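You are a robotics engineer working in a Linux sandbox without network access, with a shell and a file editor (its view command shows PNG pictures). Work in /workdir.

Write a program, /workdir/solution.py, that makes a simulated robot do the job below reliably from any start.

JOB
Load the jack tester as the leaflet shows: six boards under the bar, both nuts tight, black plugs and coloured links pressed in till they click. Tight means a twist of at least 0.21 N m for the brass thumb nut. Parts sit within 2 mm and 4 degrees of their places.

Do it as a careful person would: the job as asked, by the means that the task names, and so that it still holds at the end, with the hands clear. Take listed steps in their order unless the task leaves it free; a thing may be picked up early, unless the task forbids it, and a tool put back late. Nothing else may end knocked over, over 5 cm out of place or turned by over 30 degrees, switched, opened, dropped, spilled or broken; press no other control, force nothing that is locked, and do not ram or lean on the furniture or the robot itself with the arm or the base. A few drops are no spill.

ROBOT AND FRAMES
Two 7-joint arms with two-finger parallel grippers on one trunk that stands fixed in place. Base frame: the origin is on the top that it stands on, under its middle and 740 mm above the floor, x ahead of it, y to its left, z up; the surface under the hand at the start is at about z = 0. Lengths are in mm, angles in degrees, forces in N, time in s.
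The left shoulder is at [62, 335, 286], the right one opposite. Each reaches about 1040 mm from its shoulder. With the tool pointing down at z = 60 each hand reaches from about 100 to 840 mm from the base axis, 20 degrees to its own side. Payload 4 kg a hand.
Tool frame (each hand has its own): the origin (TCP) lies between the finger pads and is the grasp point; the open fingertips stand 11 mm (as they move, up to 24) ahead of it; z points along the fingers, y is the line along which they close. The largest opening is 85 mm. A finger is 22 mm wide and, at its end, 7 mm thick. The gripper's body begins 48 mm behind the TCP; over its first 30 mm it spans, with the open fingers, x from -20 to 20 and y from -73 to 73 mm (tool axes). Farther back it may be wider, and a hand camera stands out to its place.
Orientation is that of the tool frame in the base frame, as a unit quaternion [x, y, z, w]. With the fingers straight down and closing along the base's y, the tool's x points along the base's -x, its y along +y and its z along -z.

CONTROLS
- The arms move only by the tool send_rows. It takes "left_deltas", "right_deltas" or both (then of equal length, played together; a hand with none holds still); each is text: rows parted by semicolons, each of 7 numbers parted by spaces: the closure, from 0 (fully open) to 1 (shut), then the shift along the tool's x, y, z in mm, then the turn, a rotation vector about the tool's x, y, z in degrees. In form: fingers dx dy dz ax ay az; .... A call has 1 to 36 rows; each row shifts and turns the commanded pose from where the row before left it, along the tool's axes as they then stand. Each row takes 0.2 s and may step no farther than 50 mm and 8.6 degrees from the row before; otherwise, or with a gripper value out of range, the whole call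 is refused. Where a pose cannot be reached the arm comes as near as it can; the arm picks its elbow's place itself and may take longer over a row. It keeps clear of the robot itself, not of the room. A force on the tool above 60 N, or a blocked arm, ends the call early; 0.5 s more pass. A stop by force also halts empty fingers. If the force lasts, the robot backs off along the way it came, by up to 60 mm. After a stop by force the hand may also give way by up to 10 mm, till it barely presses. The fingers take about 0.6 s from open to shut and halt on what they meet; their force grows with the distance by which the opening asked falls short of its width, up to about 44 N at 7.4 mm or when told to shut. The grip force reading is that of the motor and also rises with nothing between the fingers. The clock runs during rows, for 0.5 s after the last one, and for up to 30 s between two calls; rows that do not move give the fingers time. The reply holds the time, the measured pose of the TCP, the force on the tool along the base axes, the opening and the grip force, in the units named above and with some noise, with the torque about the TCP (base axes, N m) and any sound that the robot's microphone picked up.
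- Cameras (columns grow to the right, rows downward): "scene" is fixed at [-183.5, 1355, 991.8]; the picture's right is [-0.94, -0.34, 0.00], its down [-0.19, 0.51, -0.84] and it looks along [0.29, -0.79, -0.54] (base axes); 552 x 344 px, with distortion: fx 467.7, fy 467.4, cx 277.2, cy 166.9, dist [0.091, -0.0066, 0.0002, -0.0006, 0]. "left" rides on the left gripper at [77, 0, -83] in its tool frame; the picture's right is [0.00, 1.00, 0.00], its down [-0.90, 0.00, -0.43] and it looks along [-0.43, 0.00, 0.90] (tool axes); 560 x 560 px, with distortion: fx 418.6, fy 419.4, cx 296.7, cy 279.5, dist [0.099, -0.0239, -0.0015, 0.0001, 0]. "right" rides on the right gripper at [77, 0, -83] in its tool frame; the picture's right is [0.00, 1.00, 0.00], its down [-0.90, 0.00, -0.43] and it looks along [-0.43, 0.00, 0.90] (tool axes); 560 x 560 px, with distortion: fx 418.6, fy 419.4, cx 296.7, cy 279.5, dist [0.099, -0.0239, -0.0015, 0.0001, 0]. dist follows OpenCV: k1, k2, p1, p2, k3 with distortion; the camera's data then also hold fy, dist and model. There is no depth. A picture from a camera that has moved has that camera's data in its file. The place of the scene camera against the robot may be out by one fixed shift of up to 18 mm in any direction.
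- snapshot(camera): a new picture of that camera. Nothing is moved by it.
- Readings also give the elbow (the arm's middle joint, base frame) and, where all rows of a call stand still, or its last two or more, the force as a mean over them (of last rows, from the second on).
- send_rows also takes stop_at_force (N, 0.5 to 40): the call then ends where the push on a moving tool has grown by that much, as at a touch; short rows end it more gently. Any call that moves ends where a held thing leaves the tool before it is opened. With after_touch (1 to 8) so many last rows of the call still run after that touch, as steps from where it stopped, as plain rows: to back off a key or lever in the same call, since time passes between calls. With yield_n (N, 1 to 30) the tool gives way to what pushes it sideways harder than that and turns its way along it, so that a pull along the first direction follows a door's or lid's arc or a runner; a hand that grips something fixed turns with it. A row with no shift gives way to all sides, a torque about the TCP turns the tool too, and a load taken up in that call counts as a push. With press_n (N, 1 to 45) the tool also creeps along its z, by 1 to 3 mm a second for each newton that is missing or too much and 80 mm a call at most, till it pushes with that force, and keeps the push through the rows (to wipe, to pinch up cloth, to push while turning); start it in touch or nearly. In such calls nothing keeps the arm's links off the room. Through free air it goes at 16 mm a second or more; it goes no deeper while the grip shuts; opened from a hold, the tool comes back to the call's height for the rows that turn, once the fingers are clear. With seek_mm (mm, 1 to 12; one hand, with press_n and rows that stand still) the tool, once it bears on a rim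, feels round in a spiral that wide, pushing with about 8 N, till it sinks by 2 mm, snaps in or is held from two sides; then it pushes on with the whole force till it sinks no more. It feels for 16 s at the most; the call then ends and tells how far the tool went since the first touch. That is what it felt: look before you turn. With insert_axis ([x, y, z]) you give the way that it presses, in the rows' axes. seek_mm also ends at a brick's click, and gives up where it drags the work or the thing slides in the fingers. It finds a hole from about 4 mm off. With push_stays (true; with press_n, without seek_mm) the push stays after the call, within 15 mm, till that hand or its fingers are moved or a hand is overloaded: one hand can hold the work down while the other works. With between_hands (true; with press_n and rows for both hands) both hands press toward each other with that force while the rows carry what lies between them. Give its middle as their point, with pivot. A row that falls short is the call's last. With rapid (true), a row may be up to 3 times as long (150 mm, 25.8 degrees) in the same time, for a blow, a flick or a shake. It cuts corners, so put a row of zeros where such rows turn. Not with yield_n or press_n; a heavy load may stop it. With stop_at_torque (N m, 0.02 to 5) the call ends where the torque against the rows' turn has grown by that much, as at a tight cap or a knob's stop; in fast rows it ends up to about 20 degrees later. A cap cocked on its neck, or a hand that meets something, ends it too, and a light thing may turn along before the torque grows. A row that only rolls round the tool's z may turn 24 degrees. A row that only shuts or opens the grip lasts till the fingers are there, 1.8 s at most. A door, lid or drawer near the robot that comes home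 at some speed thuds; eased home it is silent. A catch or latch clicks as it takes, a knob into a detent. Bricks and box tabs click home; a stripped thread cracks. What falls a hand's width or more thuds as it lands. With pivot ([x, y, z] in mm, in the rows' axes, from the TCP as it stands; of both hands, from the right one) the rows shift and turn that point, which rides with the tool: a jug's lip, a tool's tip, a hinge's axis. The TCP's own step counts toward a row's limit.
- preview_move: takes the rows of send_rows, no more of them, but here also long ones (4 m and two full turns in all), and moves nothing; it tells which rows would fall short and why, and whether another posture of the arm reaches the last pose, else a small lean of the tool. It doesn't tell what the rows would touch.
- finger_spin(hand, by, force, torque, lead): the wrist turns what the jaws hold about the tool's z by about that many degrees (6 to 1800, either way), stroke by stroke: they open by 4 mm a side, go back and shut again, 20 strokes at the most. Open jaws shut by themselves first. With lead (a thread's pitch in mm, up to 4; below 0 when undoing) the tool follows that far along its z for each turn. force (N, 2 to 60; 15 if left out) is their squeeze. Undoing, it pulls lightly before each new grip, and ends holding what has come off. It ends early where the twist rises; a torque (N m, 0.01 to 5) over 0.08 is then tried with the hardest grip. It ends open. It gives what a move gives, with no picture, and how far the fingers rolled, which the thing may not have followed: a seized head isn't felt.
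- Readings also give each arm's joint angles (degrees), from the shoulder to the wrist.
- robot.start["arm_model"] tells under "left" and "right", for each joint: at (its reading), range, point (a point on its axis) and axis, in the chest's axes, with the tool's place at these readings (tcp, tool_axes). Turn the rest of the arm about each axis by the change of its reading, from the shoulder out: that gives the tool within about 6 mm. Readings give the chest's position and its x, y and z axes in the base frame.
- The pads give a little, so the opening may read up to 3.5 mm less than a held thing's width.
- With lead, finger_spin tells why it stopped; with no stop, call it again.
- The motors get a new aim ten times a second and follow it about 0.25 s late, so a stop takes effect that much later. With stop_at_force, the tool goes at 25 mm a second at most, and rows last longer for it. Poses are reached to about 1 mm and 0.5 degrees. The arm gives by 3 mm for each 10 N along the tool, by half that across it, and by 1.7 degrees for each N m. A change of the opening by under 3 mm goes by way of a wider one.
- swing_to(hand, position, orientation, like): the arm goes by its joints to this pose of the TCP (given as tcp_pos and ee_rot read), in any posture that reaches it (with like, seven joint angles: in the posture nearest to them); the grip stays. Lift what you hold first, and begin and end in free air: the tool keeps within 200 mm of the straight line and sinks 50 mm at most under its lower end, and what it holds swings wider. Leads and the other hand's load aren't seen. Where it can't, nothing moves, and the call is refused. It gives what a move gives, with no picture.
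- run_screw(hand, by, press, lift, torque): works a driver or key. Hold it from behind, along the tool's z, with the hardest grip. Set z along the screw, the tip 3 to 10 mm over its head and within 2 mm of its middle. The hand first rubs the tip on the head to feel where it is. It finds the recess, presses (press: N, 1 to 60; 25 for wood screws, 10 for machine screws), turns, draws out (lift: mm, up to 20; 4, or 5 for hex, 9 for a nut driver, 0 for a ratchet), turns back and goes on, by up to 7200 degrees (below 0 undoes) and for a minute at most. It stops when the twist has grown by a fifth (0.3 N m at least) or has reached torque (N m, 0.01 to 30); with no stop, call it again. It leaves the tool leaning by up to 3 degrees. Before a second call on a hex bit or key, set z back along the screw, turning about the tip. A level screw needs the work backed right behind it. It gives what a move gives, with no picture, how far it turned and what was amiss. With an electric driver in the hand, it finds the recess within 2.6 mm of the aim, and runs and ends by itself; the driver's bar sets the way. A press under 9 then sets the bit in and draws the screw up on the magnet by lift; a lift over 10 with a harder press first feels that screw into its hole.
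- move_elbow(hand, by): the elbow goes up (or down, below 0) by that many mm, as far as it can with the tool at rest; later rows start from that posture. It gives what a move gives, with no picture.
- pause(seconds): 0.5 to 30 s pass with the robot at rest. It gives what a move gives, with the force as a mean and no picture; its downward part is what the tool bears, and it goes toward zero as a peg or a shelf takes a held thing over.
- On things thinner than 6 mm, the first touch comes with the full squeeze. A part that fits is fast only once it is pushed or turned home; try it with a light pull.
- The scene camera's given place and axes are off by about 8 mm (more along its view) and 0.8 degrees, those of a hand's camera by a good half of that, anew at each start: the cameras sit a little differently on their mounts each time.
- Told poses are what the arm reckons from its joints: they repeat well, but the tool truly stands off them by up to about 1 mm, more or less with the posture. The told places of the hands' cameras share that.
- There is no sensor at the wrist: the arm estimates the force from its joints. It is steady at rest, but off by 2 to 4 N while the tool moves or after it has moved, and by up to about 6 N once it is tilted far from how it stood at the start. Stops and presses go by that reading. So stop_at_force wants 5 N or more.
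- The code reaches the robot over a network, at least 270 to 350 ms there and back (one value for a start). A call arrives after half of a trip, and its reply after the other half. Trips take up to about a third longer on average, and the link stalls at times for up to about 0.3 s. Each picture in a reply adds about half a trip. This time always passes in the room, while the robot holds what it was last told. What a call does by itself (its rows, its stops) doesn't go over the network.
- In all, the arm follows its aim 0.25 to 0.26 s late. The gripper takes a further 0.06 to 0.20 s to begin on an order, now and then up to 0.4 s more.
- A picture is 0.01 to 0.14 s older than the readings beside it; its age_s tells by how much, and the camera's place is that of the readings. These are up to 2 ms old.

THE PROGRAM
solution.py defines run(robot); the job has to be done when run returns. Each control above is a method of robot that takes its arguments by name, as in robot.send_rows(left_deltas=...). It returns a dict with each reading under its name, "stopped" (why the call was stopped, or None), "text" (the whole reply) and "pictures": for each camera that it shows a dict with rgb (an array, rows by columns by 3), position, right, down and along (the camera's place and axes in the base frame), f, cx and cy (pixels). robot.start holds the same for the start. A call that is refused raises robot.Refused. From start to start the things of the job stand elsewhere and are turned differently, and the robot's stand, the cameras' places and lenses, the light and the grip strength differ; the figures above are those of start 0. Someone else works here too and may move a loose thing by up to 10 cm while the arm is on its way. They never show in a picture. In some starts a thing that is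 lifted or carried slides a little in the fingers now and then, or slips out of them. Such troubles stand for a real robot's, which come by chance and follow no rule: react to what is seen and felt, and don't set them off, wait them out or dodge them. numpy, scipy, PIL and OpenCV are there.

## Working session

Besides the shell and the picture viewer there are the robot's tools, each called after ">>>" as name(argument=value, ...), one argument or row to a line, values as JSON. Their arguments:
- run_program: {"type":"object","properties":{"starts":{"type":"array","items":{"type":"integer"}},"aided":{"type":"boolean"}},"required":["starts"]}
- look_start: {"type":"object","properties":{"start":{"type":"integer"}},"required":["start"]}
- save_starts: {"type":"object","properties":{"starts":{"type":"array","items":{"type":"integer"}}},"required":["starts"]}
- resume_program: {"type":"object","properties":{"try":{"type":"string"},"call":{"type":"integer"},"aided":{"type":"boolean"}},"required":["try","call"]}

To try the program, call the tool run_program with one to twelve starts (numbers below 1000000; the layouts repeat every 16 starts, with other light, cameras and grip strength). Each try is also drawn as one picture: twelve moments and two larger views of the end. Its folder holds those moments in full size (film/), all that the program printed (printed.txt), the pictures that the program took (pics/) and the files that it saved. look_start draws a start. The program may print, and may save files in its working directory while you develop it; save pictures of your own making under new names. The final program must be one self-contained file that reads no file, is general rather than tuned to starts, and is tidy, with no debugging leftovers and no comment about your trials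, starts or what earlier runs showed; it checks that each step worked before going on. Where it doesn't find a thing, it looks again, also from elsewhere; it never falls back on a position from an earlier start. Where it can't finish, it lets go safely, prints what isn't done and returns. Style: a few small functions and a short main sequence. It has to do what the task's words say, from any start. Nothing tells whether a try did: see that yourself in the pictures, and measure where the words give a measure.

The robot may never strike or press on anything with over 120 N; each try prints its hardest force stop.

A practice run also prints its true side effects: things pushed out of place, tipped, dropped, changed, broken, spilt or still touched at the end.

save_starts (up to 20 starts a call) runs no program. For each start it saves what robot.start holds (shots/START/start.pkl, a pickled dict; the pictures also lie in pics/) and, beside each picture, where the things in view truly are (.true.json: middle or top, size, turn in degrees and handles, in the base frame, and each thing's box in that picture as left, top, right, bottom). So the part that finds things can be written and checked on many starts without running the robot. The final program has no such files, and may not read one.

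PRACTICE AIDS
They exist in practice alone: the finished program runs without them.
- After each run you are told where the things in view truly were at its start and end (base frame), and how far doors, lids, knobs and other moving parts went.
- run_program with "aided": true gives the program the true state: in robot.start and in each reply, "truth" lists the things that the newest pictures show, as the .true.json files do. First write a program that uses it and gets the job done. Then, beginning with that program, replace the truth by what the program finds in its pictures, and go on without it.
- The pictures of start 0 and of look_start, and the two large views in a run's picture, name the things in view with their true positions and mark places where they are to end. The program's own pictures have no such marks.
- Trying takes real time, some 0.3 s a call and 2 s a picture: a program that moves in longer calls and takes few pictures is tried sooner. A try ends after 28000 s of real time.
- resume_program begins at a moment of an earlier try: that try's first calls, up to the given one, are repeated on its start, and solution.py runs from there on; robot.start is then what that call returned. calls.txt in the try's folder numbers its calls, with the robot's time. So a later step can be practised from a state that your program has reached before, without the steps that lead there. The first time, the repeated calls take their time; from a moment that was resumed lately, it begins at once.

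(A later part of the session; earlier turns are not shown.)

```bash
cd /workdir/dev && cat src/50_parts* src/60_cell*
```

```text
# ---------------------------------------------------------------- the loose parts

@dataclass(eq=False)
class Kind:
    """What is known beforehand about one sort of part. Directions and points are in the part's own frame."""
    name: str
    count: int
    shape: list
    colour: str  # its main colour, with the middle and the radius of that patch
    middle: tuple
    radius: float
    rests: list  # the directions that are up when it lies on a flat surface
    leans: np.ndarray  # other directions that may be up
    lays: list  # how it may be laid down: the direction that is up, how far off that it may be let go, and a cost
    round: bool = False
    pins: float = 0.0  # how deep it stands in the tray when upright

    @cached_property
    def solids(self):
        return [solid for solid in self.shape if (solid.high - solid.low).min() > 1]

    @cached_property
    def points(self):
        """Points all over its surface."""
        points = []
        for solid in self.solids:
            middle = solid.points.mean(0)
            cage = np.vstack([lattice(*zip(solid.low, solid.high), 7), (*middle[:2], solid.low[2])])
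            points += [cage + (middle - cage) * np.array([first_hits(p, middle[None], [solid])[0] for p in cage])]
        return np.vstack(points)

    @cached_property
    def sketches(self):
        """Its outline from each of the SIGHTS, cut down to the same number of points, and a weight for its length."""
        outlines = [outline(self.shape, 400 * sight, 2.0) for sight in SIGHTS]
        lengths = np.array([len(points) for points, _, _ in outlines])
        return [np.array([arrays[n][np.linspace(0, len(arrays[n]) - 1, 44).astype(int)] for arrays in outlines], kind)
                for n, kind in enumerate((np.float32, np.float32, int))] + [(lengths / lengths.max()) ** 0.2]

    @cached_property
    def attitudes(self):
        """The ways in which it may lie, each with its patch over the origin and its lowest point on z = 0."""
        poses = upright(np.vstack([self.rests, self.leans])) @ frame(-np.array(self.middle))
        poses[:, 2, 3] -= carry(poses, self.points)[..., 2].min(1)
        return combined(ROLLS, poses)


def leaning(angles, ways=1):
    return combined(turned(Z, np.arange(ways) * 360 / ways), turned(Y, np.array(angles)))[:, :3, 2]


SIGHTS = directions(160)
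TOPPLED = [(0, 0.56, -0.83), (0, -0.88, -0.46), (0.86, 0, -0.5), (-0.86, 0, -0.5)]  # a board on its jack and one edge
BOARD = Kind("board", 6, board_shape(), "white", (0, -5, 1.6), 16, [Z], np.vstack([leaning([20], 6), TOPPLED]), [(Z, 35, 0)])
BAR = Kind("bar", 1, bar_shape(), "hole", (0, 0, 4), 6, [Z], np.array([(0, y, 1) for y in (-1.2, -0.4, 0.4, 1.2)]),
           [(Z, 45, 0), (-Z, 45, 0)])
NUT = Kind("nut", 2, nut_shape(), "brass", (0, 0, 0), 13, [Z, X, -Z], leaning([15, 30, 45, 60, 75, 120, 150]),
           [(Z, 30, 0), (X, 5, 6)], True)
PLUG = Kind("plug", 6, plug_shape(), "black", (0, 0, 9), 8, [Z, X], leaning([15, 30, 45, 60, 75, 105, 125]),
            [(X, 30, 0)], True, 13.5)
LINKS = [Kind(f"{colour} link", 1, link_shape(colour), colour, (0, 0, 7.4), 12, [Z, Y, -Z, X],
              np.array([up for up in directions(50) if up[1] > 0]),
              [(Y, 30, 0), (-Y, 30, 0), (X, 15, 0), (-X, 15, 0), (Z, 0, 0)], False, 15) for colour in SOCKET_YS]
KINDS = [BAR, BOARD, *LINKS, NUT, PLUG]


@dataclass(eq=False)
class Part:
    kind: Kind
    pose: np.ndarray
    score: float = 0.0  # the share of its outline that the pictures bear out
    evidence: float = 0.0  # the same in mm, less what they contradict
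    views: list = field(default_factory=list)  # the pictures that show it where it is now
    seated: bool = False

    @property
    def middle(self):
        return carry(self.pose, np.array([self.kind.middle]))[0]

    def solids(self):
        return placed(self.kind.solids, self.pose)

    def overlaps(self, other):
        core = carry(self.pose, 0.7 * self.kind.points + 0.3 * np.array(self.kind.middle))
        return clearance(carry(inv(other.pose), core), other.kind.solids, enough=0) < -1


def judged(kind, pose, views, cover):
    """A part in this pose, with what the pictures say to it."""
    borne, length, visible = np.array([agreement(kind.shape, pose, view, cover) for view in views]).T
    return Part(kind, pose, borne.sum() / max(length.sum(), 1) * ramp(visible.sum(), 0.1, 0.7),
                borne.sum() - 0.45 * length.sum(), [view for view, share in zip(views, visible) if share > 0.3])


def rough_scores(kind, poses, view, margin):
    """How well a part in each of many poses would explain the picture."""
    sights = (unit(np.einsum("nij,ni->nj", poses[:, :3, :3], view.eye - poses[:, :3, 3])) @ SIGHTS.T).argmax(1)
    points, normals, colours, weights = kind.sketches
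    inner, outer = (view.sample(view.project((points + step * normals)[sights], poses)) for step in (-margin, margin))
    colours = colours[sights]
    contrast = np.einsum("npc,npc->np", inner - outer, CHANNELS[colours]) / (inner[..., 1] + outer[..., 1] + 30)
    return np.mean(view.likeness(inner, colours) * (0.15 + ramp(contrast, 0.02, 0.2)), 1) * weights[sights]


def climb(kind, poses, views, freedom):
    """Poses improved by small random steps, the best first, and their scores. Freedom scales shifts and turns."""
    random, swing = np.random.default_rng(0), min(1, 25 / np.ptp(kind.points[:, 0]))
    for shift, turn, margin in ((1.2, 7, 1.8), (0.6, 4, 1.2)):
        steps = random.normal(size=(30 * len(poses), 6)) * freedom
        poses = moved(np.repeat(poses, 30, 0), shift * steps[:, :3], turn * swing * steps[:, 3:])
        scores = np.mean([rough_scores(kind, poses, view, margin) for view in views], 0).reshape(-1, 30)
        poses, scores = poses[scores.argmax(1) + 30 * np.arange(len(scores))], scores.max(1)
    return poses[np.argsort(-scores)], -np.sort(-scores)


def search(kind, poses, views):
    """The few best poses near first guesses that were made for the first view, the likeliest of them first."""
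    def likeliest(poses, count):
        return poses[np.argsort(-sum(rough_scores(kind, poses, view, 2.5) for view in views))[:count]]

    free, origins = poses[:120], poses[:120, :3, 3]
    if len(views) > 1:
        free = np.concatenate([moved(free, views[0].slid(origins, origins[:, 2] + up) - origins) for up in range(-8, 29, 4)])
    free, scores = climb(kind, likeliest(free, 20), views, np.ones(6))
    best = []
    for pose in free[scores > max(0.33, 0.85 * scores[0])]:
        if all(norm(pose[:3, 3] - other[:3, 3]) > 5 or angle_between(pose[:3, 2], other[:3, 2]) > 15 for other in best):
            best.append(pose)
    flats = [climb(kind, likeliest(poses[poses[:, 2, :3] @ up > 0.999][:100], 6), views, np.array([1.5, 1.5, 0, 0, 0, 1]))
             for up in kind.rests if best]
    return best[:2] + [flat[0] for flat, flat_scores in flats if flat_scores[0] > max(0.33, 0.6 * scores[0])]


def plan_view(view, middle, extent, step):
    """A level square grid of points round a middle, and their colours in the picture."""
    ticks = np.arange(-extent, extent, step)
    grid = np.stack(np.meshgrid(middle[0] + ticks, middle[1] + ticks, middle[2]), -1)[:, :, 0]
    return grid, view.sample(view.project(grid.astype(np.float32)))


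def patches(kind, view, middle, extent):
    """Points level with the middle that lie in line with blobs of a kind's main colour, the clearest first."""
    grid, samples = plan_view(view, middle, extent + 3 * kind.radius, kind.radius / 4)
    colour = COLOURS.index(kind.colour)
    contrast = cv2.morphologyEx(samples @ CHANNELS[colour], cv2.MORPH_TOPHAT, np.ones((13, 13))) / (samples[..., 1] + 15)
    like = view.likeness(samples, colour) * (0.3 + 0.7 * ramp(contrast, 0.08, 0.3))
    blobs = cv2.GaussianBlur(like, (0, 0), 2.2) - cv2.GaussianBlur(like, (0, 0), 5.5)
    peaks = (blobs > 0.15) & (blobs == cv2.dilate(blobs, np.ones((9, 9))))
    points = grid[peaks][np.argsort(-blobs[peaks])]
    return points[np.abs(points - middle).max(1) < extent]


def long_edges(view, middle, extent):
    """The ends of the long straight edges in a picture, as points level with the middle."""
    grid, samples = plan_view(view, middle, extent, 1.5)
    lines = cv2.createLineSegmentDetector().detect(np.uint8(samples[..., 0].clip(0, 255)))[0]
    ends = grid[0, 0] + 1.5 * np.reshape([] if lines is None else lines, (-1, 2, 2)) @ np.eye(2, 3)
    return ends[np.abs(norm(ends[:, 1] - ends[:, 0], axis=1) - 240) < 110]


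def guesses(kind, view, foot, sunk):
    """Poses of a part whose patch is in line with a point of the surface that it lies on."""
    poses = combined(frame(foot + lattice((-1, 1), (-1, 1), (0, 0), 1) * kind.radius * 0.28), kind.attitudes)
    poses[poses[:, 2, 2] > 0.999, 2, 3] -= sunk
    heights = carry(poses, np.array([kind.middle]))[:, 0, 2]
    return moved(poses, (view.slid(foot, heights) - foot) * (1, 1, 0))


def bar_guesses(holes, edges):
    """Poses of the bar that put two of its holes on two of these points, or one of its corners on an edge's end."""
    def along(a, b):
        return frame(a, np.degrees(np.arctan2(*(b - a)[1::-1])) * Z)

    poses = []
    for a, b in combinations(holes, 2):
        pitches = round(norm(b - a) / 40)
        if 1 <= pitches <= 3 and abs(norm(b - a) / pitches - 40) < 4:
            poses += [along((a + b) / 2, b) @ frame((20 * pitches - x, 0, -8)) for x in JACK_YS[:-pitches]]
    for a, b in edges:
        poses += list(combined([along(a, b), along(b, a)], frame(lattice((156, 156), (-15, 15), (-8, -8), 3))))
    return combined(poses, BAR.attitudes[:len(BAR.leans) + 1])


class Scene:
    """What is known of the bench, and how it is found in pictures."""

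    def __init__(self, robot_body):
        self.robot_body = self.standing = robot_body
        self.fixtures = []
        self.leaflets = [easel(420, (-1500, 1500)), box((690, 900), (-1500, 1500), (0, 1500))]
        self.tester = None
        self.parts = []

    def set_tester(self, tester):
        self.tester, self.fixtures = tester, placed(fixture_shapes(), tester)
        self.standing = self.robot_body + placed(neighbour_shapes(), tester)
        self.leaflets = [easel(160, (-1000, 350)).at(tester)]

    def loose(self, kind=None):
        return [part for part in self.parts if not part.seated and kind in (part.kind, None)]

    def supports(self, without=None):
        seated = [solid for part in self.parts if part.seated and part is not without for solid in part.solids()]
        return [BENCH] + self.fixtures + seated

    def cover(self, without=None):
        return self.supports(without) + self.standing + self.leaflets

    def obstacles(self, without=None):
        loose = [solid for part in self.parts if not part.seated and part is not without for solid in part.solids()]
        return self.cover(without) + loose

    def is_over(self, fixture, point):
        return fixture.distance(carry(inv(self.tester), point[None])[0] * (1, 1, 0) + Z) < 0

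    def way_out(self, part):
        """The way to the nearest hole for a plug that stands jammed in the tray beside the holes, else zero."""
        ways = TRAY_HOLES - carry(inv(self.tester) @ part.pose, np.array([(0, 0, -8)]))
        x, y, z = ways[norm(ways, axis=1).argmin()]
        jammed = part.kind is PLUG and part.pose[2, 2] > 0.97 and abs(x) > 2.5 and abs(y) < 4 and abs(z) < 5
        return jammed * np.sign(x) * self.tester[:3, 0]

    def fit_leaflets(self, views):
        sheet = box((0, 297), (-210, 210), (-0.5, 0), "paper").at(turned(Y, -62))
        points, normals = rim(sheet, np.array([-300, 0, 500]), 30)
        self.leaflets = []
        for y, spare in ((0, easel(170, (-300, 320))), (-650, easel(205, (-950, -385)))):
            poses = self.tester @ frame(lattice((150, 270), (y - 160, y + 160), (0, 0), 7))
            scores = sum((view.likeness(view.sample(view.project(points - side * 7 * normals, poses)), COLOURS.index("paper"))
                          * side).sum(1) for view in views for side in (1, -1))
            pose = fit([sheet], poses[scores.argmax()], views, self.standing, (30, 30, 0.01, 0.01, 0.01, 5), reach=8)
            self.leaflets.append(easel(0, (-212, 212)).at(pose) if scores.max() > 5 else spare.at(self.tester))

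    def feet(self, view, points):
        """Where the lines of sight through these points meet a surface on which a part could lie."""
        if not len(points):
            return points
        feet = view.eye + (points - view.eye) * np.minimum(first_hits(view.eye, points, self.supports()).min(1), 9)[:, None]
        x, y, _ = carry(inv(self.tester), feet).T
        return feet[view.shows(feet, self.standing + self.leaflets) & (x > -345) & (x < 425) & (y > -690) & (y < 615)]

    def flattened(self, part, within=12, depth=3):
        """The pose in which a part would lie flat on the surface under it, if that is about how it lies."""
        ups = np.vstack([part.kind.rests, np.negative(part.kind.rests)]) @ part.pose[:3, :3].T
        if part.kind.round and abs(part.pose[2, 2]) < 0.5:
            ups = (Z - part.pose[2, 2] * part.pose[:3, 2])[None]
        up = ups[ups[:, 2].argmax()]
        pose = frame(part.middle) @ upright(up) @ frame(-part.middle) @ part.pose
        drops = np.arange(-3, depth, 0.1)
        poses = moved(pose, np.outer(-drops, Z))
        points = part.kind.points
        if pose[2, 2] > 0.99 and self.is_over(TRAY, part.middle):
            points = points[points[:, 2] > points[:, 2].min() + part.kind.pins - 0.1]
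        touching = clearance(carry(poses, points), self.supports(), enough=1) < 0.05
        return poses[touching.argmax()] if angle_between(up, Z) < within and touching.argmax() else None

    def refined(self, kind, poses, views, reach=2.0):
        """The part that explains the pictures best, starting from these poses."""
        cover, slack = self.cover(), (20, 20, 10 if len(views) > 1 else 1, 15, 15, 30)
        parts = [judged(kind, fit(kind.shape, pose, views, cover, slack, reach=reach), views, cover) for pose in poses]
        best = max(parts, key=lambda part: part.evidence, default=None)
        if not best or best.score < 0.45:
            return None
        pose = self.flattened(best)
        if pose is not None:
            flat = judged(kind, fit(kind.shape, pose, views, cover, (9, 9, 0.01, 0.01, 0.01, 30), reach=1.5), views, cover)
            return flat if flat.score > best.score - 0.04 else best
        return best

    def explains(self, view, point):
        """Whether a part that is well borne out lies in line with this point."""
        sure = [part for part in self.parts if part.seated or (part.score > 0.7 and len(part.views) > 1)]
        near = point + lattice((-4, 4), (-4, 4), (0, 0), 8)
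        return bool(sure) and hidden(view.eye, 2 * near - view.eye, [solid for part in sure for solid in part.solids()]).any()

    def admit(self, part):
        """Add a part to those known, unless a better one is in its place. Of too many of a kind the least sure goes."""
        if part and part.score > 0.52:
            rivals = [other for other in self.parts if other.overlaps(part) or part.overlaps(other)]
            if all(not other.seated and other.evidence < part.evidence for other in rivals):
                self.parts = [other for other in self.parts if other not in rivals] + [part]
            if sum(other.kind is part.kind for other in self.parts) > part.kind.count:
                self.parts.remove(min(self.loose(part.kind), key=lambda other: other.evidence))

    def loose_kinds(self):
        return [kind for kind in KINDS if sum(part.seated and part.kind is kind for part in self.parts) < kind.count]

    def find_parts(self, views, middle=None, extent=380, kinds=None):
        """Look for parts not yet known in pictures taken at about the same time."""
        for kind, view in product(kinds or self.loose_kinds(), views):
            centre = view.on_level((280, 250), 12)[0] if middle is None else view.slid(middle, 12)
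            if kind is BAR:
                holes, edges = patches(kind, view, centre, extent + 100), long_edges(view, centre, extent + 150)
                screens = self.standing + self.leaflets + self.fixtures[:1]
                poses = bar_guesses(holes[view.shows(holes, screens[:-1])][:50], edges[view.shows(edges.mean(1), screens)])
                self.admit(len(poses) and self.examine(kind, poses, view, views))
                continue
            for foot in self.feet(view, patches(kind, view, centre, extent)):
                if not self.explains(view, foot):
                    poses = guesses(kind, view, foot, kind.pins * self.is_over(TRAY, foot))
                    self.admit(self.examine(kind, poses, view, views))

    def examine(self, kind, poses, view, views):
        """The part that these guesses from one picture lead to, if any."""
        cover = self.cover()
        scores = rough_scores(kind, poses, view, 2.5)
        if scores.max() < 0.4:
            return None
        poses = poses[np.argsort(-scores)]
        body = carry(poses[0], kind.points[::5]) + 3 * Z
        worth = {other: other.shows(body, cover).mean() for other in views if other is not view}
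        others = sorted((other for other in worth if worth[other] > 0.4), key=lambda other: -worth[other] * other.merit(body[0]))
        views = [view] + others[:2]
        return self.refined(kind, search(kind, poses, views), views)

    def review(self, views, middle, extent, kinds=None):
        """Bring the list of parts round a place up to date."""
        for part in self.loose():
            if part in self.parts and clearance(middle[None], part.solids(), enough=extent) < extent:
                now = judged(part.kind, part.pose, views, self.obstacles(part))
                if len(now.views) > 1:
                    self.parts.remove(part)
                    self.admit(self.refined(part.kind, [part.pose], views, 3))
        self.find_parts(views, middle, extent, kinds)
# ---------------------------------------------------------------- moving about the bench

def raised(chain, joints, height):
    """The posture with the hand lifted by about that much."""
    lifted = chain.like(joints, moved(chain.forward(joints)[0], height * Z))
    if np.isfinite(chain.strain(lifted)) and np.abs(lifted - joints).max() < 60:
        return lifted
    return joints - np.eye(7)[1] * chain.signs[1] * height / 6


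def waypoints(arm, start, goal, scattered):
    """Postures that a route may lead through: the two ends, some above and behind them, and some at random."""
    chain, stops = arm.chain, [start, goal]
    for end in (start, goal):
        back = chain.like(end, chain.forward(end)[0] @ frame(-70 * Z))
        lifted = [raised(chain, end, height) for height in (45, 100, 170, 260)]
        stops += lifted + [back, np.where(np.isin(np.arange(7), (1, 3)), arm.parked, lifted[1])]
    random = np.random.default_rng(scattered)
    between = start + (goal - start) * random.choice((0, 0.5, 1), (scattered, 1))
    spread = random.normal((0, -20, 0, -10, 0, 0, 0), (35, 20, 25, 25, 25, 30, 30), (scattered, 7))
    stops = np.vstack([stops, between + spread * random.uniform(0.2, 1.3, (scattered, 1))])
    return stops[np.r_[True, True, np.isfinite(chain.strain(stops[2:]))]]


class Cell(Scene):
    """The robot and what is known of the bench."""

    def __init__(self, robot):
        readings = dict(robot.start)
        self.robot = robot
        self.arms = [Arm(robot, side, readings) for side in ("left", "right")]
        self.tried_grips = []
        super().__init__(MAST + [solid for arm in self.arms for solid in arm.column])

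    def other(self, arm):
        return self.arms[arm is self.arms[0]]

    def room(self, arm, joints, gap, solids, enough=25.0):
        """The clearance of the arm, its hand and its load in each posture."""
        tools = arm.chain.forward(joints)[0]
        gaps = np.minimum(hand_clearance(tools, gap, solids, enough),
                          clearance(arm.chain.balls(joints), solids, Chain.RADII, enough))
        if arm.load:
            points = carry(tools @ arm.load.in_hand, arm.load.part.kind.points)
            gaps = np.minimum(gaps, clearance(points, solids, 0, enough))
        return gaps

    def route(self, arm, goal, solids):
        """The postures of a short way to the goal that keeps clear of the solids, or None."""
        ends = np.array([arm.joints, goal])
        at_ends = self.room(arm, ends, arm.gap, solids)

        def is_free(a, b):
            path = np.linspace(a, b, int(np.abs(b - a).max() / 2.5) + 2)
            wanted = np.minimum(20, (at_ends - 1.5 + 0.6 * np.abs(path[:, None] - ends).max(-1)).min(1))
            return all((self.room(arm, path[n::4], arm.gap, solids) > wanted[n::4]).all() for n in range(min(4, len(path))))

        for scattered in (0, 60) if at_ends[1] > 0 else ():
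            stops = waypoints(arm, *ends, scattered)
            stops = np.vstack([ends, stops[2:][self.room(arm, stops[2:], arm.gap, solids) > 20]])
            lengths, checked = np.abs((stops[:, None] - stops) * (1.5, 1.5, 1, 1, 1, 1, 0.7)).max(-1) + 25, set()
            while len(checked) < 300:
                total, onward = dijkstra(lengths, indices=1, return_predecessors=True)
                if np.isinf(total[0]):
                    break
                way = [0]
                while way[-1] != 1:
                    a, b = way[-1], onward[way[-1]]
                    fresh = (a, b) not in checked
                    checked.add((a, b))
                    if fresh and not is_free(stops[a], stops[b]):
                        lengths[a, b] = lengths[b, a] = np.inf
                        break
                    way.append(b)
                else:
                    return stops[way[1:]]
        return None

    def travel(self, arm, goal, make_way=True):
        """Take the arm through free air to a posture; the other arm gives way if it has to and holds nothing."""
        other, solids = self.other(arm), self.obstacles(arm.load and arm.load.part)
        if make_way and not other.load:
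            if self.room(arm, np.linspace(arm.joints, goal, 12)[2:], arm.gap, other.solids(other.joints), 50).min() < 50:
                self.park(other)
        stops = self.route(arm, goal, solids + other.solids(other.joints))
        if stops is None and make_way and not other.load:
            self.park(other)
            stops = self.route(arm, goal, solids + other.solids(other.joints))
        if stops is None:
            raise NoWay(f"no free way for the {arm.side} arm")
        for stop in stops:
            arm.swing(stop)

    def park(self, arm):
        goal = np.r_[arm.parked[:6], np.clip(arm.joints[6], -150, 150)]
        if arm.joints[5] * goal[5] < 0:
            goal[4:6] = np.copysign(155, arm.joints[4]), -goal[5]
        if np.abs(goal - arm.joints).max() > 30:
            with suppress(NoWay):
                self.travel(arm, goal, make_way=False)

    def snap(self, arm):
        picture = self.robot.snapshot(camera=arm.side)["pictures"][arm.side]
        return View(picture, arm.told, arm, arm.gap, self.other(arm).silhouette())

    def snap_both(self):
        return [self.snap(arm) for arm in self.arms]

    def anchored(self, view):
        """A picture of the tester, with the camera's place corrected by where it shows the nest."""
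        cover = [solid for part in self.parts for solid in part.solids()]
        seen = fit(nest_shape(), self.tester, [view], cover, (0.6, 0.6, 0.3, 0.02, 0.02, 0.1), reach=2)
        view.told = inv(view.arm.correction) @ self.tester @ inv(seen) @ view.tool
        return view

    def look(self, target, distance, slant=20, arms=None, apart=(), drawback=lambda sights: 0):
        """Picture a place from about that distance and slant, and not from where the `apart` views were."""
        sights = combined(turned(Z, np.arange(0, 360, 30)), turned(Y, 180 - np.arange(10, 61, 10)))
        cost = np.abs(angle_between(sights[:, :3, 2], -Z) - slant) / 12 + drawback(sights[:, :3, 2])
        for view in apart:
            cost += np.maximum(0, 45 - angle_between(sights[:, :3, 2], target - view.eye)) / 8
        aims, cost = combined(sights, turned(Z, np.arange(0, 360, 45))), np.repeat(cost, 8)
        busy = [solid for arm in self.arms if arm.load for solid in arm.solids(arm.joints)]
        solids, options = self.obstacles(), []
        for arm, stretch in product(arms or self.arms, (1, 1.3, 1.7)):
            tools = frame(target) @ aims @ frame(-distance * stretch * Z) @ inv(arm.mount)
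            joints = arm.chain.inverse(tools, SWIVELS[:6], FLIPS[:6])
            total = arm.chain.strain(joints) + np.nan_to_num(norm(joints - arm.joints, axis=-1)) / 100
            for n, k in enumerate(total.argmin(1)):
                options.append((total[n, k] + cost[n] + 5 * (stretch - 1), arm, joints[n, k], tools[n]))
        tries = 0
        for total, arm, joints, tool in sorted(options, key=lambda option: option[0])[:400]:
            if not np.isfinite(total) or tool[2, 3] < 85 or self.room(arm, joints[None], OPEN, busy, 60)[0] < 60:
                continue
            in_sight = first_hits((tool @ arm.mount)[:3, 3], target[None], self.standing + self.fixtures).min() > 0.97
            if in_sight and tries < 6 and self.room(arm, joints[None], OPEN, solids)[0] > 22:
                tries += 1
                with suppress(NoWay):
                    self.travel(arm, joints)
                    return self.snap(arm)
        raise NoWay("no place to look from")
```

```bash
cd /workdir/dev && cat src/65_look* src/70_plan*
```

```text
# ---------------------------------------------------------------- finding things

def tester_in(view):
    """The tester's frame, roughly, if the picture shows its whole nest."""
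    nest, (red, _, blue) = nest_shape(), np.moveaxis(np.log(view.rgb + np.float32(6)), -1, 0)
    for level in (0.5, 0.3, 0.15):
        for contour in cv2.findContours(np.uint8(red - blue > level), cv2.RETR_LIST, cv2.CHAIN_APPROX_SIMPLE)[0]:
            if cv2.contourArea(contour) < 2000:
                continue
            middle, size, yaw = cv2.minAreaRect(view.on_level(contour, DECK + 2)[:, :2].astype(np.float32))
            if abs(max(size) - 253) < 20 and abs(min(size) - 62) < 10:
                poses = combined(frame((*middle, 0), (yaw + 90 * (size[0] > size[1])) * Z), HALF_TURN,
                                 frame(lattice((26, 26), (-16, 16), (0, 0), 8)))
                poses = [fit(nest, pose, [view], [], (20, 20, 0.01, 0.01, 0.01, 5), reach=5) for pose in poses]
                best = max(poses, key=lambda pose: agreement(nest, pose, view, [])[0])
                borne, length, _ = agreement(nest[-6:], fit(nest, best, [view], [], (9, 9, 20, 1, 1, 2)), view, [])
                if borne > 0.25 * length:
                    return best
    return None


def find_tester(cell):
    here = np.mean([arm.tool[1, 3] for arm in cell.arms])
    for slant, y in product((20, 40), (here, 0, 250, 500, -250, -500)):
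        with suppress(Setback):
            tester = tester_in(cell.look(np.array([300, y, DECK]), 480, slant))
            if tester is not None:
                return tester
    raise Setback("the tester is not in sight")


def learn_camera(cell, arm, guess):
    """Calibrate one camera. Returns where it finds the tester, and its pictures."""
    target = carry(guess, np.array([(-10, 0, 45)]))[0]
    for slant in (30, 40, 20):
        views = []
        for _ in range(3):
            views.append(cell.look(target, 240, slant, [arm], views))
        for shift in (0 * Y, -9 * Y, 9 * Y, -7 * X, 7 * X):
            arm.mount = CAMERA
            tester = calibrate(arm, views, moved(guess, shift))
            borne, length, _ = np.sum([agreement(nest_shape(), tester, view, []) for view in views], 0)
            if borne > 0.7 * length:
                return tester, views
    raise Setback(f"the {arm.side} camera could not be calibrated")


def learn_station(cell):
    """Find the tester, calibrate both cameras on it and map what stands round it. Returns the pictures."""
    cell.set_tester(find_tester(cell))
    views, found = [], []
    for arm in cell.arms:
        tester, own = learn_camera(cell, arm, found[0] if found else cell.tester)
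        views += own
        found.append(tester)
    shift, turn = offset(np.eye(4), moved(found[0], *np.divide(offset(*found), 2)))
    cell.set_tester(frame(shift * (1, 1, 0), turn * Z))
    for arm, tester in zip(cell.arms, found):
        arm.correction = cell.tester @ inv(tester)
    cell.fit_leaflets(views)
    return views


def survey(cell, views):
    """Picture the whole work area and list the parts on it."""
    for x, y in ((130, -360), (-180, -360), (-180, -120), (110, -120), (110, 130), (-180, 130), (-160, 380), (110, 380)):
        with suppress(Setback):
            views.append(cell.look(carry(cell.tester, np.array([(x, y, 45)]))[0], 380, 20))
    cell.fit_leaflets(views)
    cell.find_parts(views[::-1])


def look_round(cell, place, distance, extent, slant=30, kinds=None):
    """Look at a place from two sides and update what is known of the parts round it. Returns the pictures."""
    views = []
    for _ in range(2):
        views.append(cell.look(place, distance, slant, apart=views))
    cell.review(views, place, extent, kinds)
    return views


def hunting_grounds(cell, kind):
    """Places all over the bench, those near a kind's holder first, with a slant for each of three rounds."""
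    holder = {BOARD: (0, 260, 0), BAR: (140, 0, 0)}.get(kind, (0, -260, 0))
    places = np.array(list(product((-270, -130, 0, 130, 250), range(-540, 541, 180), [45.0])))
    return product((30, 50, 10), carry(cell.tester, places[np.argsort(norm(places - holder, axis=1))]))


def hunt(cell, kind, grounds):
    """Go on searching the bench from close by till a loose part of this kind is known."""
    while not cell.loose(kind):
        slant, place = next(grounds, (None, None))
        if slant is None:
            raise Setback(f"no loose {kind.name} is in sight")
        with suppress(Setback):
            look_round(cell, place, 260, 140, slant, [kind])


def inspect(cell, part):
    """The part as a close look finds it now; if it is not where it was, it is sought round there."""
    place, (distance, extent) = part.middle, (260, 190) if part.kind is BAR else (170, 90)
    place[2] = 10 + 100 * (1 - first_hits(place * (1, 1, 0) + 100 * Z, place[None] * (1, 1, 0), cell.supports(part)).min())
    part.score, part.evidence = 0, -np.inf
    try:
        views = look_round(cell, place, distance, extent)
    finally:
        cell.parts = [other for other in cell.parts if other is not part]
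    near = [other for other in cell.loose(part.kind) if norm(other.middle - place) < 55 and set(views) & set(other.views)]
    if not near:
        look_round(cell, place, 300, 170, 20)
        raise Setback(f"no {part.kind.name} is where one was expected")
    return min(near, key=lambda other: norm(other.middle - place))


def watch_load(cell, arm):
    """Pictures of a held part: by its own hand's camera and, if there is room, by the other hand's from the side."""
    part, views = arm.load.part, [cell.snap(arm)]
    points = carry(part.pose, part.kind.points[::1 + len(part.kind.points) // 150])
    distance, hand = 300 if part.kind is BAR else 220, arm.silhouette()

    def drawback(sights):
        unseen = np.array([hidden(part.middle - distance * sight, points, hand).mean() for sight in sights])
        return 8 * unseen + 5 * np.maximum(0, 0.6 - np.abs(sights @ arm.tool[:3, 1]))

    with suppress(NoWay):
        views.append(cell.look(part.middle, distance, 55, [cell.other(arm)], views, drawback))
    return [cell.anchored(view) for view in views]


def measure_load(cell, arm, views):
    """Find how the part now sits between the fingers: it may have slid or swung, or not have squared up."""
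    grip, kind, cover = arm.load, arm.load.part.kind, cell.cover()
    play = 0.5 + norm(offset(np.eye(4), grip.askew)[1])
    pinch = frame((tip_reach(grip.hold.width) - 6) * Z)
    slips = list(pinch @ turned(Y, np.array([0, -14, 14, -30, 30])) @ inv(pinch)) + list(frame([4 * X, -4 * X, 4 * Z]))
    found = [judged(kind, fit(kind.shape, arm.tool @ slip @ grip.in_hand, views, cover,
                              (3, 0.5, 3, play, 6, play + 4 * (kind is BOARD)), arm.tool[:3, :3], 2.5), views, cover)
             for slip in slips + [inv(grip.askew)] * bool(play > 1)]
    best = max(found, key=lambda part: part.score + 0.08 * (part is found[0]))
    if best.score > 0.3:
        grip.in_hand = inv(arm.tool) @ best.pose
    return best
# ---------------------------------------------------------------- planning grips

HOVER = 70.0
MOST_LEAN = 66.0
ALL_TILTS = np.arange(-165, 181, 15)
SKEWS = list(product((0, -6, 6, -11, 11), (0, -12, 12, -24, 24), (0, -12, 12, -24, 24)))  # shift, lean and twist of a grip


class Hold:
    """A pair of faces that a part can be gripped by.

    In each of the frames the fingers close along y and reach down to z = 0. The face is given by its
    ranges of x and z there; `share` is how much of it the pads cover in a good grip.
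    """

    def __init__(self, frames, width, face, share, tilts, cost=0.0):
        tilts = np.array(tilts)
        height = 11 * (np.abs(np.sin(np.radians(tilts))) + np.abs(np.cos(np.radians(tilts))))
        tools = frame(np.outer(height, Z)) @ turned(Y, 180 + tilts) @ frame((11 - tip_reach(width)) * Z)
        self.tools = combined(frames, tools)
        self.faces = np.repeat(carry(frames, lattice(face[0], (0, 0), face[1], 2)), len(tilts), 0)
        self.width, self.share, self.cost = width, share, cost

    def firmness(self, tools, faces):
        x, _, z = np.moveaxis(carry(inv(tools), faces), -1, 0)
        depth = np.minimum(11 - np.abs(x), tip_reach(self.width) - z)
        return np.minimum(1, ramp(depth, 0.5, 3).mean(-1) / self.share)


@lru_cache(maxsize=None)
def holds_of(kind):
    """Those that cost 5 or more are only good for laying the part down elsewhere."""
    sideways, endways = turned(Z, 90), turned(X, 90)
    if kind is BOARD:
        return [Hold(combined(frame((0, 8, 10.9)), ROLLS), 11, ((0, 0), (0, 7)), 0.65, [0, -15, 15, -30, 30]),
                Hold(combined(frame((0, 4, -9)), sideways, HALF_TURN), 30, ((-17, 17), (10, 10)), 0.4, ALL_TILTS, 5)]
    if kind is BAR:
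        frames = combined(turned(X, np.array([0, 180])), frame([(x, 0, -6) for x in (0, -20, 20)]), HALF_TURN)
        return [Hold(frames, 26, ((-20, 20), (2, 10)), 0.3, [0, -15, 15, -30, 30]),
                Hold(combined(HALF_TURN, endways, frame(-4 * Z), HALF_TURN), 8, ((-20, 20), (0, 17)), 0.3, [0, -30, 30], 5)]
    if kind is NUT:
        return [Hold(combined(frame(-3 * Z), ROLLS), 28, ((0, 0), (1, 10)), 0.7, ALL_TILTS),
                Hold(combined(ROLLS, endways, frame(-6 * Z), HALF_TURN), 15, ((-6, 6), (0, 12)), 0.5, [0], 5)]
    if kind is PLUG:
        return [Hold(combined(frame(-5 * Z), ROLLS), 13, ((0, 0), (-2, 24)), 0.5, ALL_TILTS),
                Hold(combined(ROLLS, endways, frame(-5 * Z), HALF_TURN), 43, ((0, 0), (5, 5)), 1, [0], 6)]
    return [Hold(HALF_TURN, 13, ((-12, 12), (0, 19)), 0.4, ALL_TILTS),
            Hold(combined(sideways, HALF_TURN), 33, ((-2, 2), (0, 19)), 0.5, ALL_TILTS, 1),
            Hold(combined(HALF_TURN, endways, frame(-5 * Z), HALF_TURN), 39, ((-8, 8), (5, 5)), 1, [0], 6)]


@dataclass(eq=False)
class Seat:
    """Where a part belongs: its equally good poses there, and how high above them it is lined up."""
    kind: Kind
    poses: np.ndarray
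    height: float
    lean: float  # how far from upright the hand may be as it puts the part in
    part: Part = None

    def misfit(self, pose):
        """How far a pose is off the seat: sideways, in height and in angle."""
        shift = pose[:3, 3] - self.poses[0, :3, 3]
        axes = [2] if self.kind.round else [0, 2]
        angles = np.max([angle_between(self.poses[:, :3, n], pose[:3, n]) for n in axes], 0)
        return np.array([norm(shift[:2]), abs(shift[2]), angles.min()])


def leaflet_steps(tester):
    """The seats, step by step in the leaflet's order."""
    def at(x, y, z, yaw, *turns):
        return combined(tester @ frame((x, y, z), yaw * Z), *turns)

    return [[Seat(BOARD, at(JACK_X - 8, y, DECK, -90), 9, 32) for y in JACK_YS],
            [Seat(BAR, at(JACK_X, 0, DECK + 14, 90, HALF_TURN, turned(X, np.array([0, 180]))), 23, 32)],
            [Seat(NUT, at(JACK_X, y, DECK + 25.5, 0, ROLLS), 14, 6) for y in STUD_YS],
            [Seat(PLUG, at(JACK_X, y, DECK + 26.5, 0, ROLLS), 17, MOST_LEAN) for y in JACK_YS],
            [Seat(link, at(SOCKET_X, SOCKET_YS[link.colour], DECK + 6.5, 90, HALF_TURN), 19, MOST_LEAN) for link in LINKS]]


@dataclass(eq=False)
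class Grip:
    part: Part
    cost: float
    tool: np.ndarray
    in_hand: np.ndarray  # the part's pose in the tool frame once the fingers have squared it up
    askew: np.ndarray  # how it moves in the tool frame as they do
    hold: Hold
    gap: float
    arm: Arm = None
    joints: np.ndarray = None  # the posture in which the hand hovers before it


def levelled(part):
    """The part's pose, a round one rolled about its own axis till its y axis is level."""
    roll = np.degrees(np.arctan2(part.pose[2, 1], part.pose[2, 0])) if part.kind.round else 0
    return part.pose @ turned(Z, roll)


def skew_cost(skew):
    return round(np.abs(skew) @ (1 / 6, 1 / 12, 1 / 12))


def free_grips(part, solids, skew=(0, 0, 0), spare=1.2):
    """The grips on a part that leave the hand some room to spare, each as deep as it can be."""
    pose, grips, (shift, lean, twist) = levelled(part), [], skew
    for hold, margin in product(holds_of(part.kind), (5, 2)):
        gap = hold.width + 2 * margin + abs(twist) / 2.5 + abs(lean) / 6
        pinch = frame((tip_reach(hold.width) - 5) * Z)
        askew = pinch @ frame(turn=(lean, 0, twist)) @ inv(pinch)
        tools, faces = pose @ hold.tools @ frame(shift * X) @ askew, carry(pose, hold.faces)
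        closing = frame((tip_reach(hold.width) - tip_reach(gap)) * Z)
        fine = (tools[:, 2, 2] < -0.42) & (np.abs(tools[:, 2, 1]) < 0.8)
        tools, faces = tools[fine], faces[fine]
        room = np.full(len(tools), -np.inf)
        for least_lift in (0, 0, 1.5, 2, 3, 3, 0):
            tight = (room < spare) & (hold.firmness(tools, faces) > 0.35)
            room[tight] = hand_clearance(tools[tight] @ closing, gap, solids, 4)
            tight &= room < spare
            ups = unit(Z - tools[tight, 2, 1, None] * tools[tight, :3, 1])
            tools[tight, :3, 3] += ups * np.maximum(spare + 0.1 - room[tight], least_lift)[:, None]
        firmness = hold.firmness(tools, faces)
        fine = (room >= spare) & (firmness > 0.35)
        tools, firmness = tools[fine], firmness[fine]
        way = np.array([hand_clearance(tools @ frame(-back * Z), gap, solids, 8) for back in (6, 15, 30, 50, HOVER)])
        cost = (hold.cost + skew_cost(skew) + 3 * (1 - firmness) + (5 - margin) / 4 + (8 - way.mean(0)) / 3
                + 5 * np.abs(tools[:, 2, 1]) + 2 * (1 + tools[:, 2, 2])
                + np.maximum(0, norm(tools[:, :2, 3] - pose[:2, 3], axis=1) - 15) / 15)
        grips += [Grip(part, cost[n], tools[n], askew @ inv(tools[n]) @ part.pose, askew, hold, gap)
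                  for n in np.flatnonzero(way.min(0) >= spare)]
    return grips


def best_posture(arm, starts, ends, solids, like):
    """For straight strokes: the cheapest posture at the start of each that keeps the arm clear, and its cost."""
    joints, cost = arm.chain.stroke_strain(starts, ends)
    cost = cost + np.nan_to_num(norm(joints - like, axis=-1)) / 150
    possible = np.isfinite(cost)
    room = clearance(arm.chain.balls(arm.chain.inverse(ends)[possible]), solids, Chain.RADII, 30)
    cost[possible] += np.where(room < 8, np.inf, (30 - room) / 15)
    pick = np.arange(len(cost)), cost.argmin(1)
    return joints[pick], cost[pick]


def reachable(cell, grips, solids):
    """The grips that an arm can make, the cheapest first; those like one that was tried before cost more."""
    options, tools = [], np.array([grip.tool for grip in grips]).reshape(-1, 4, 4)
    for arm in cell.arms if grips else []:
        joints, cost = best_posture(arm, tools @ frame(-HOVER * Z), tools, solids, arm.joints)
        for tried in cell.tried_grips:
            cost += 4 * ((norm((tools - tried)[:, :3, 3], axis=1) < 5) & (np.abs(tools[:, :3, 1] @ tried[:3, 1]) > 0.97))
        options += [replace(grip, cost=grip.cost + cost[n], arm=arm, joints=joints[n])
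                    for n, grip in enumerate(grips) if np.isfinite(cost[n])]
    return sorted(options, key=lambda grip: grip.cost)


def placings(grip, poses, height, lean, solids):
    """The ways to lower a part, so gripped, into one of these poses: cost, pose and the posture above it."""
    tools, gap = poses @ inv(grip.in_hand), grip.hold.width + 8
    tools = tools[angle_between(tools[:, :3, 2], -Z) < lean]
    room = np.minimum(hand_clearance(tools, gap, solids, 8), hand_clearance(tools @ frame(-30 * Z), gap, solids, 8))
    tools, room = tools[room > 0.8], room[room > 0.8]
    if not len(tools):
        return []
    joints, cost = best_posture(grip.arm, moved(tools, (height + 20) * Z), tools, solids, grip.joints)
    cost += (8 - room) / 8 + 3 * (1 + tools[:, 2, 2]) - tools[:, 2, 0]
    return [(cost[n], tools[n] @ grip.in_hand, joints[n]) for n in np.argsort(cost) if np.isfinite(cost[n])]


def seatings(grip, seat, solids):
    return placings(grip, seat.poses, seat.height, seat.lean, solids) if grip.hold.cost < 5 else []


def direct_grip(grips, seat, solids):
    """Which of these grips takes a part to its seat best, or None."""
    grips = [grip for grip in grips if grip.part.kind is seat.kind
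             and angle_between((seat.poses @ inv(grip.in_hand))[:, :3, 2], -Z).min() < seat.lean]
    best, least = None, np.inf
    for n, grip in enumerate(grips[:80]):
        if grip.cost > least or (best and n > 25):
            break
        for cost, _, _ in seatings(grip, seat, solids)[:1]:
            if grip.cost + cost < least:
                best, least = grip, grip.cost + cost
    return best


def laying(kind, in_hand):
    """How to turn a held part to lay it on the bench, and the cost of what is then left to do."""
    options, back = [], -in_hand[2, :3]
    for up, tipping, cost in kind.lays + [(back, 0, 20)]:
        if kind.round and up[2] == 0:
            up = unit(back * (1, 1, 0) + 1e-6 * X)
        lean = angle_between(up, back)
        excess = max(0, lean - MOST_LEAN + 5)
        if excess <= tipping:
            up = turned(unit(np.cross(up, back)), excess)[:3, :3] @ up
            options.append((cost + lean / 40 + excess / 10 + 3 * abs(in_hand[1, :3] @ up), upright(up)))
    return min(options, key=lambda option: option[0])


def plan_grip(cell, part, seat, skewness=0, spare=1.2):
    """The best grip on a part, askew only if it has to be, and whether it will do for seating the part."""
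    solids, way, grips = cell.obstacles(part), cell.way_out(part), []
    for level in range(skewness + 1):
        fresh = [grip for skew in SKEWS if skew_cost(skew) == level for grip in free_grips(part, solids, skew, spare)
                 if norm(np.cross(grip.tool[:3, 1], way)) < 0.2]
        grips = sorted(grips + reachable(cell, fresh, solids), key=lambda grip: grip.cost)
        if grips and grips[0].cost < 9 + level:
            break
    direct = direct_grip(grips, seat, solids)
    if direct and direct.cost < grips[0].cost + 6:
        return direct, True
    return min(grips, key=lambda grip: grip.cost + laying(part.kind, grip.in_hand)[0], default=None), False


def layings(cell, grip, seat):
    """Placings of a held part on the bare bench: first those from which it can go straight to its seat."""
    part, second_best = grip.part, []
    solids, attitude = cell.obstacles(part), laying(part.kind, grip.in_hand)[1]
    points, radii = hand_balls(grip.hold.width)
    lowest = min(carry(attitude, part.kind.points)[:, 2].min(),
                 (carry(attitude @ inv(grip.in_hand), points)[:, 2] - radii).min() - 1)
    spots = carry(cell.tester, np.array(list(product(range(-200, 261, 20), range(-560, 561, 20), [3.0]))))
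    room = clearance(spots[:, None], [solid for solid in solids if solid is not BENCH], enough=75)
    worth = room / 10 - norm(spots - grip.arm.tool[:3, 3], axis=1) / 200
    for tried in cell.tried_grips[-4:-1]:
        worth -= 3 * (norm(spots - tried[:3, 3], axis=1) < 60)
    for _ in range(16):
        spot = spots[worth.argmax()]
        worth[norm(spots - spot, axis=1) < 70] = -np.inf
        ways = placings(grip, combined(frame((*spot[:2], -lowest)), ROLLS[::2], attitude), 25, MOST_LEAN, solids)
        ways = [way for way in ways if clearance(carry(way[1], part.kind.points) + Z, solids) > 0]
        second_best += ways[:1]
        for way in ways:
            laid = Part(part.kind, cell.flattened(Part(part.kind, way[1]), 40, 20))
            if part.kind is not seat.kind or (
                    laid.pose is not None and direct_grip(reachable(cell, free_grips(laid, solids), solids), seat, solids)):
                yield way
                break
    yield from second_best
```

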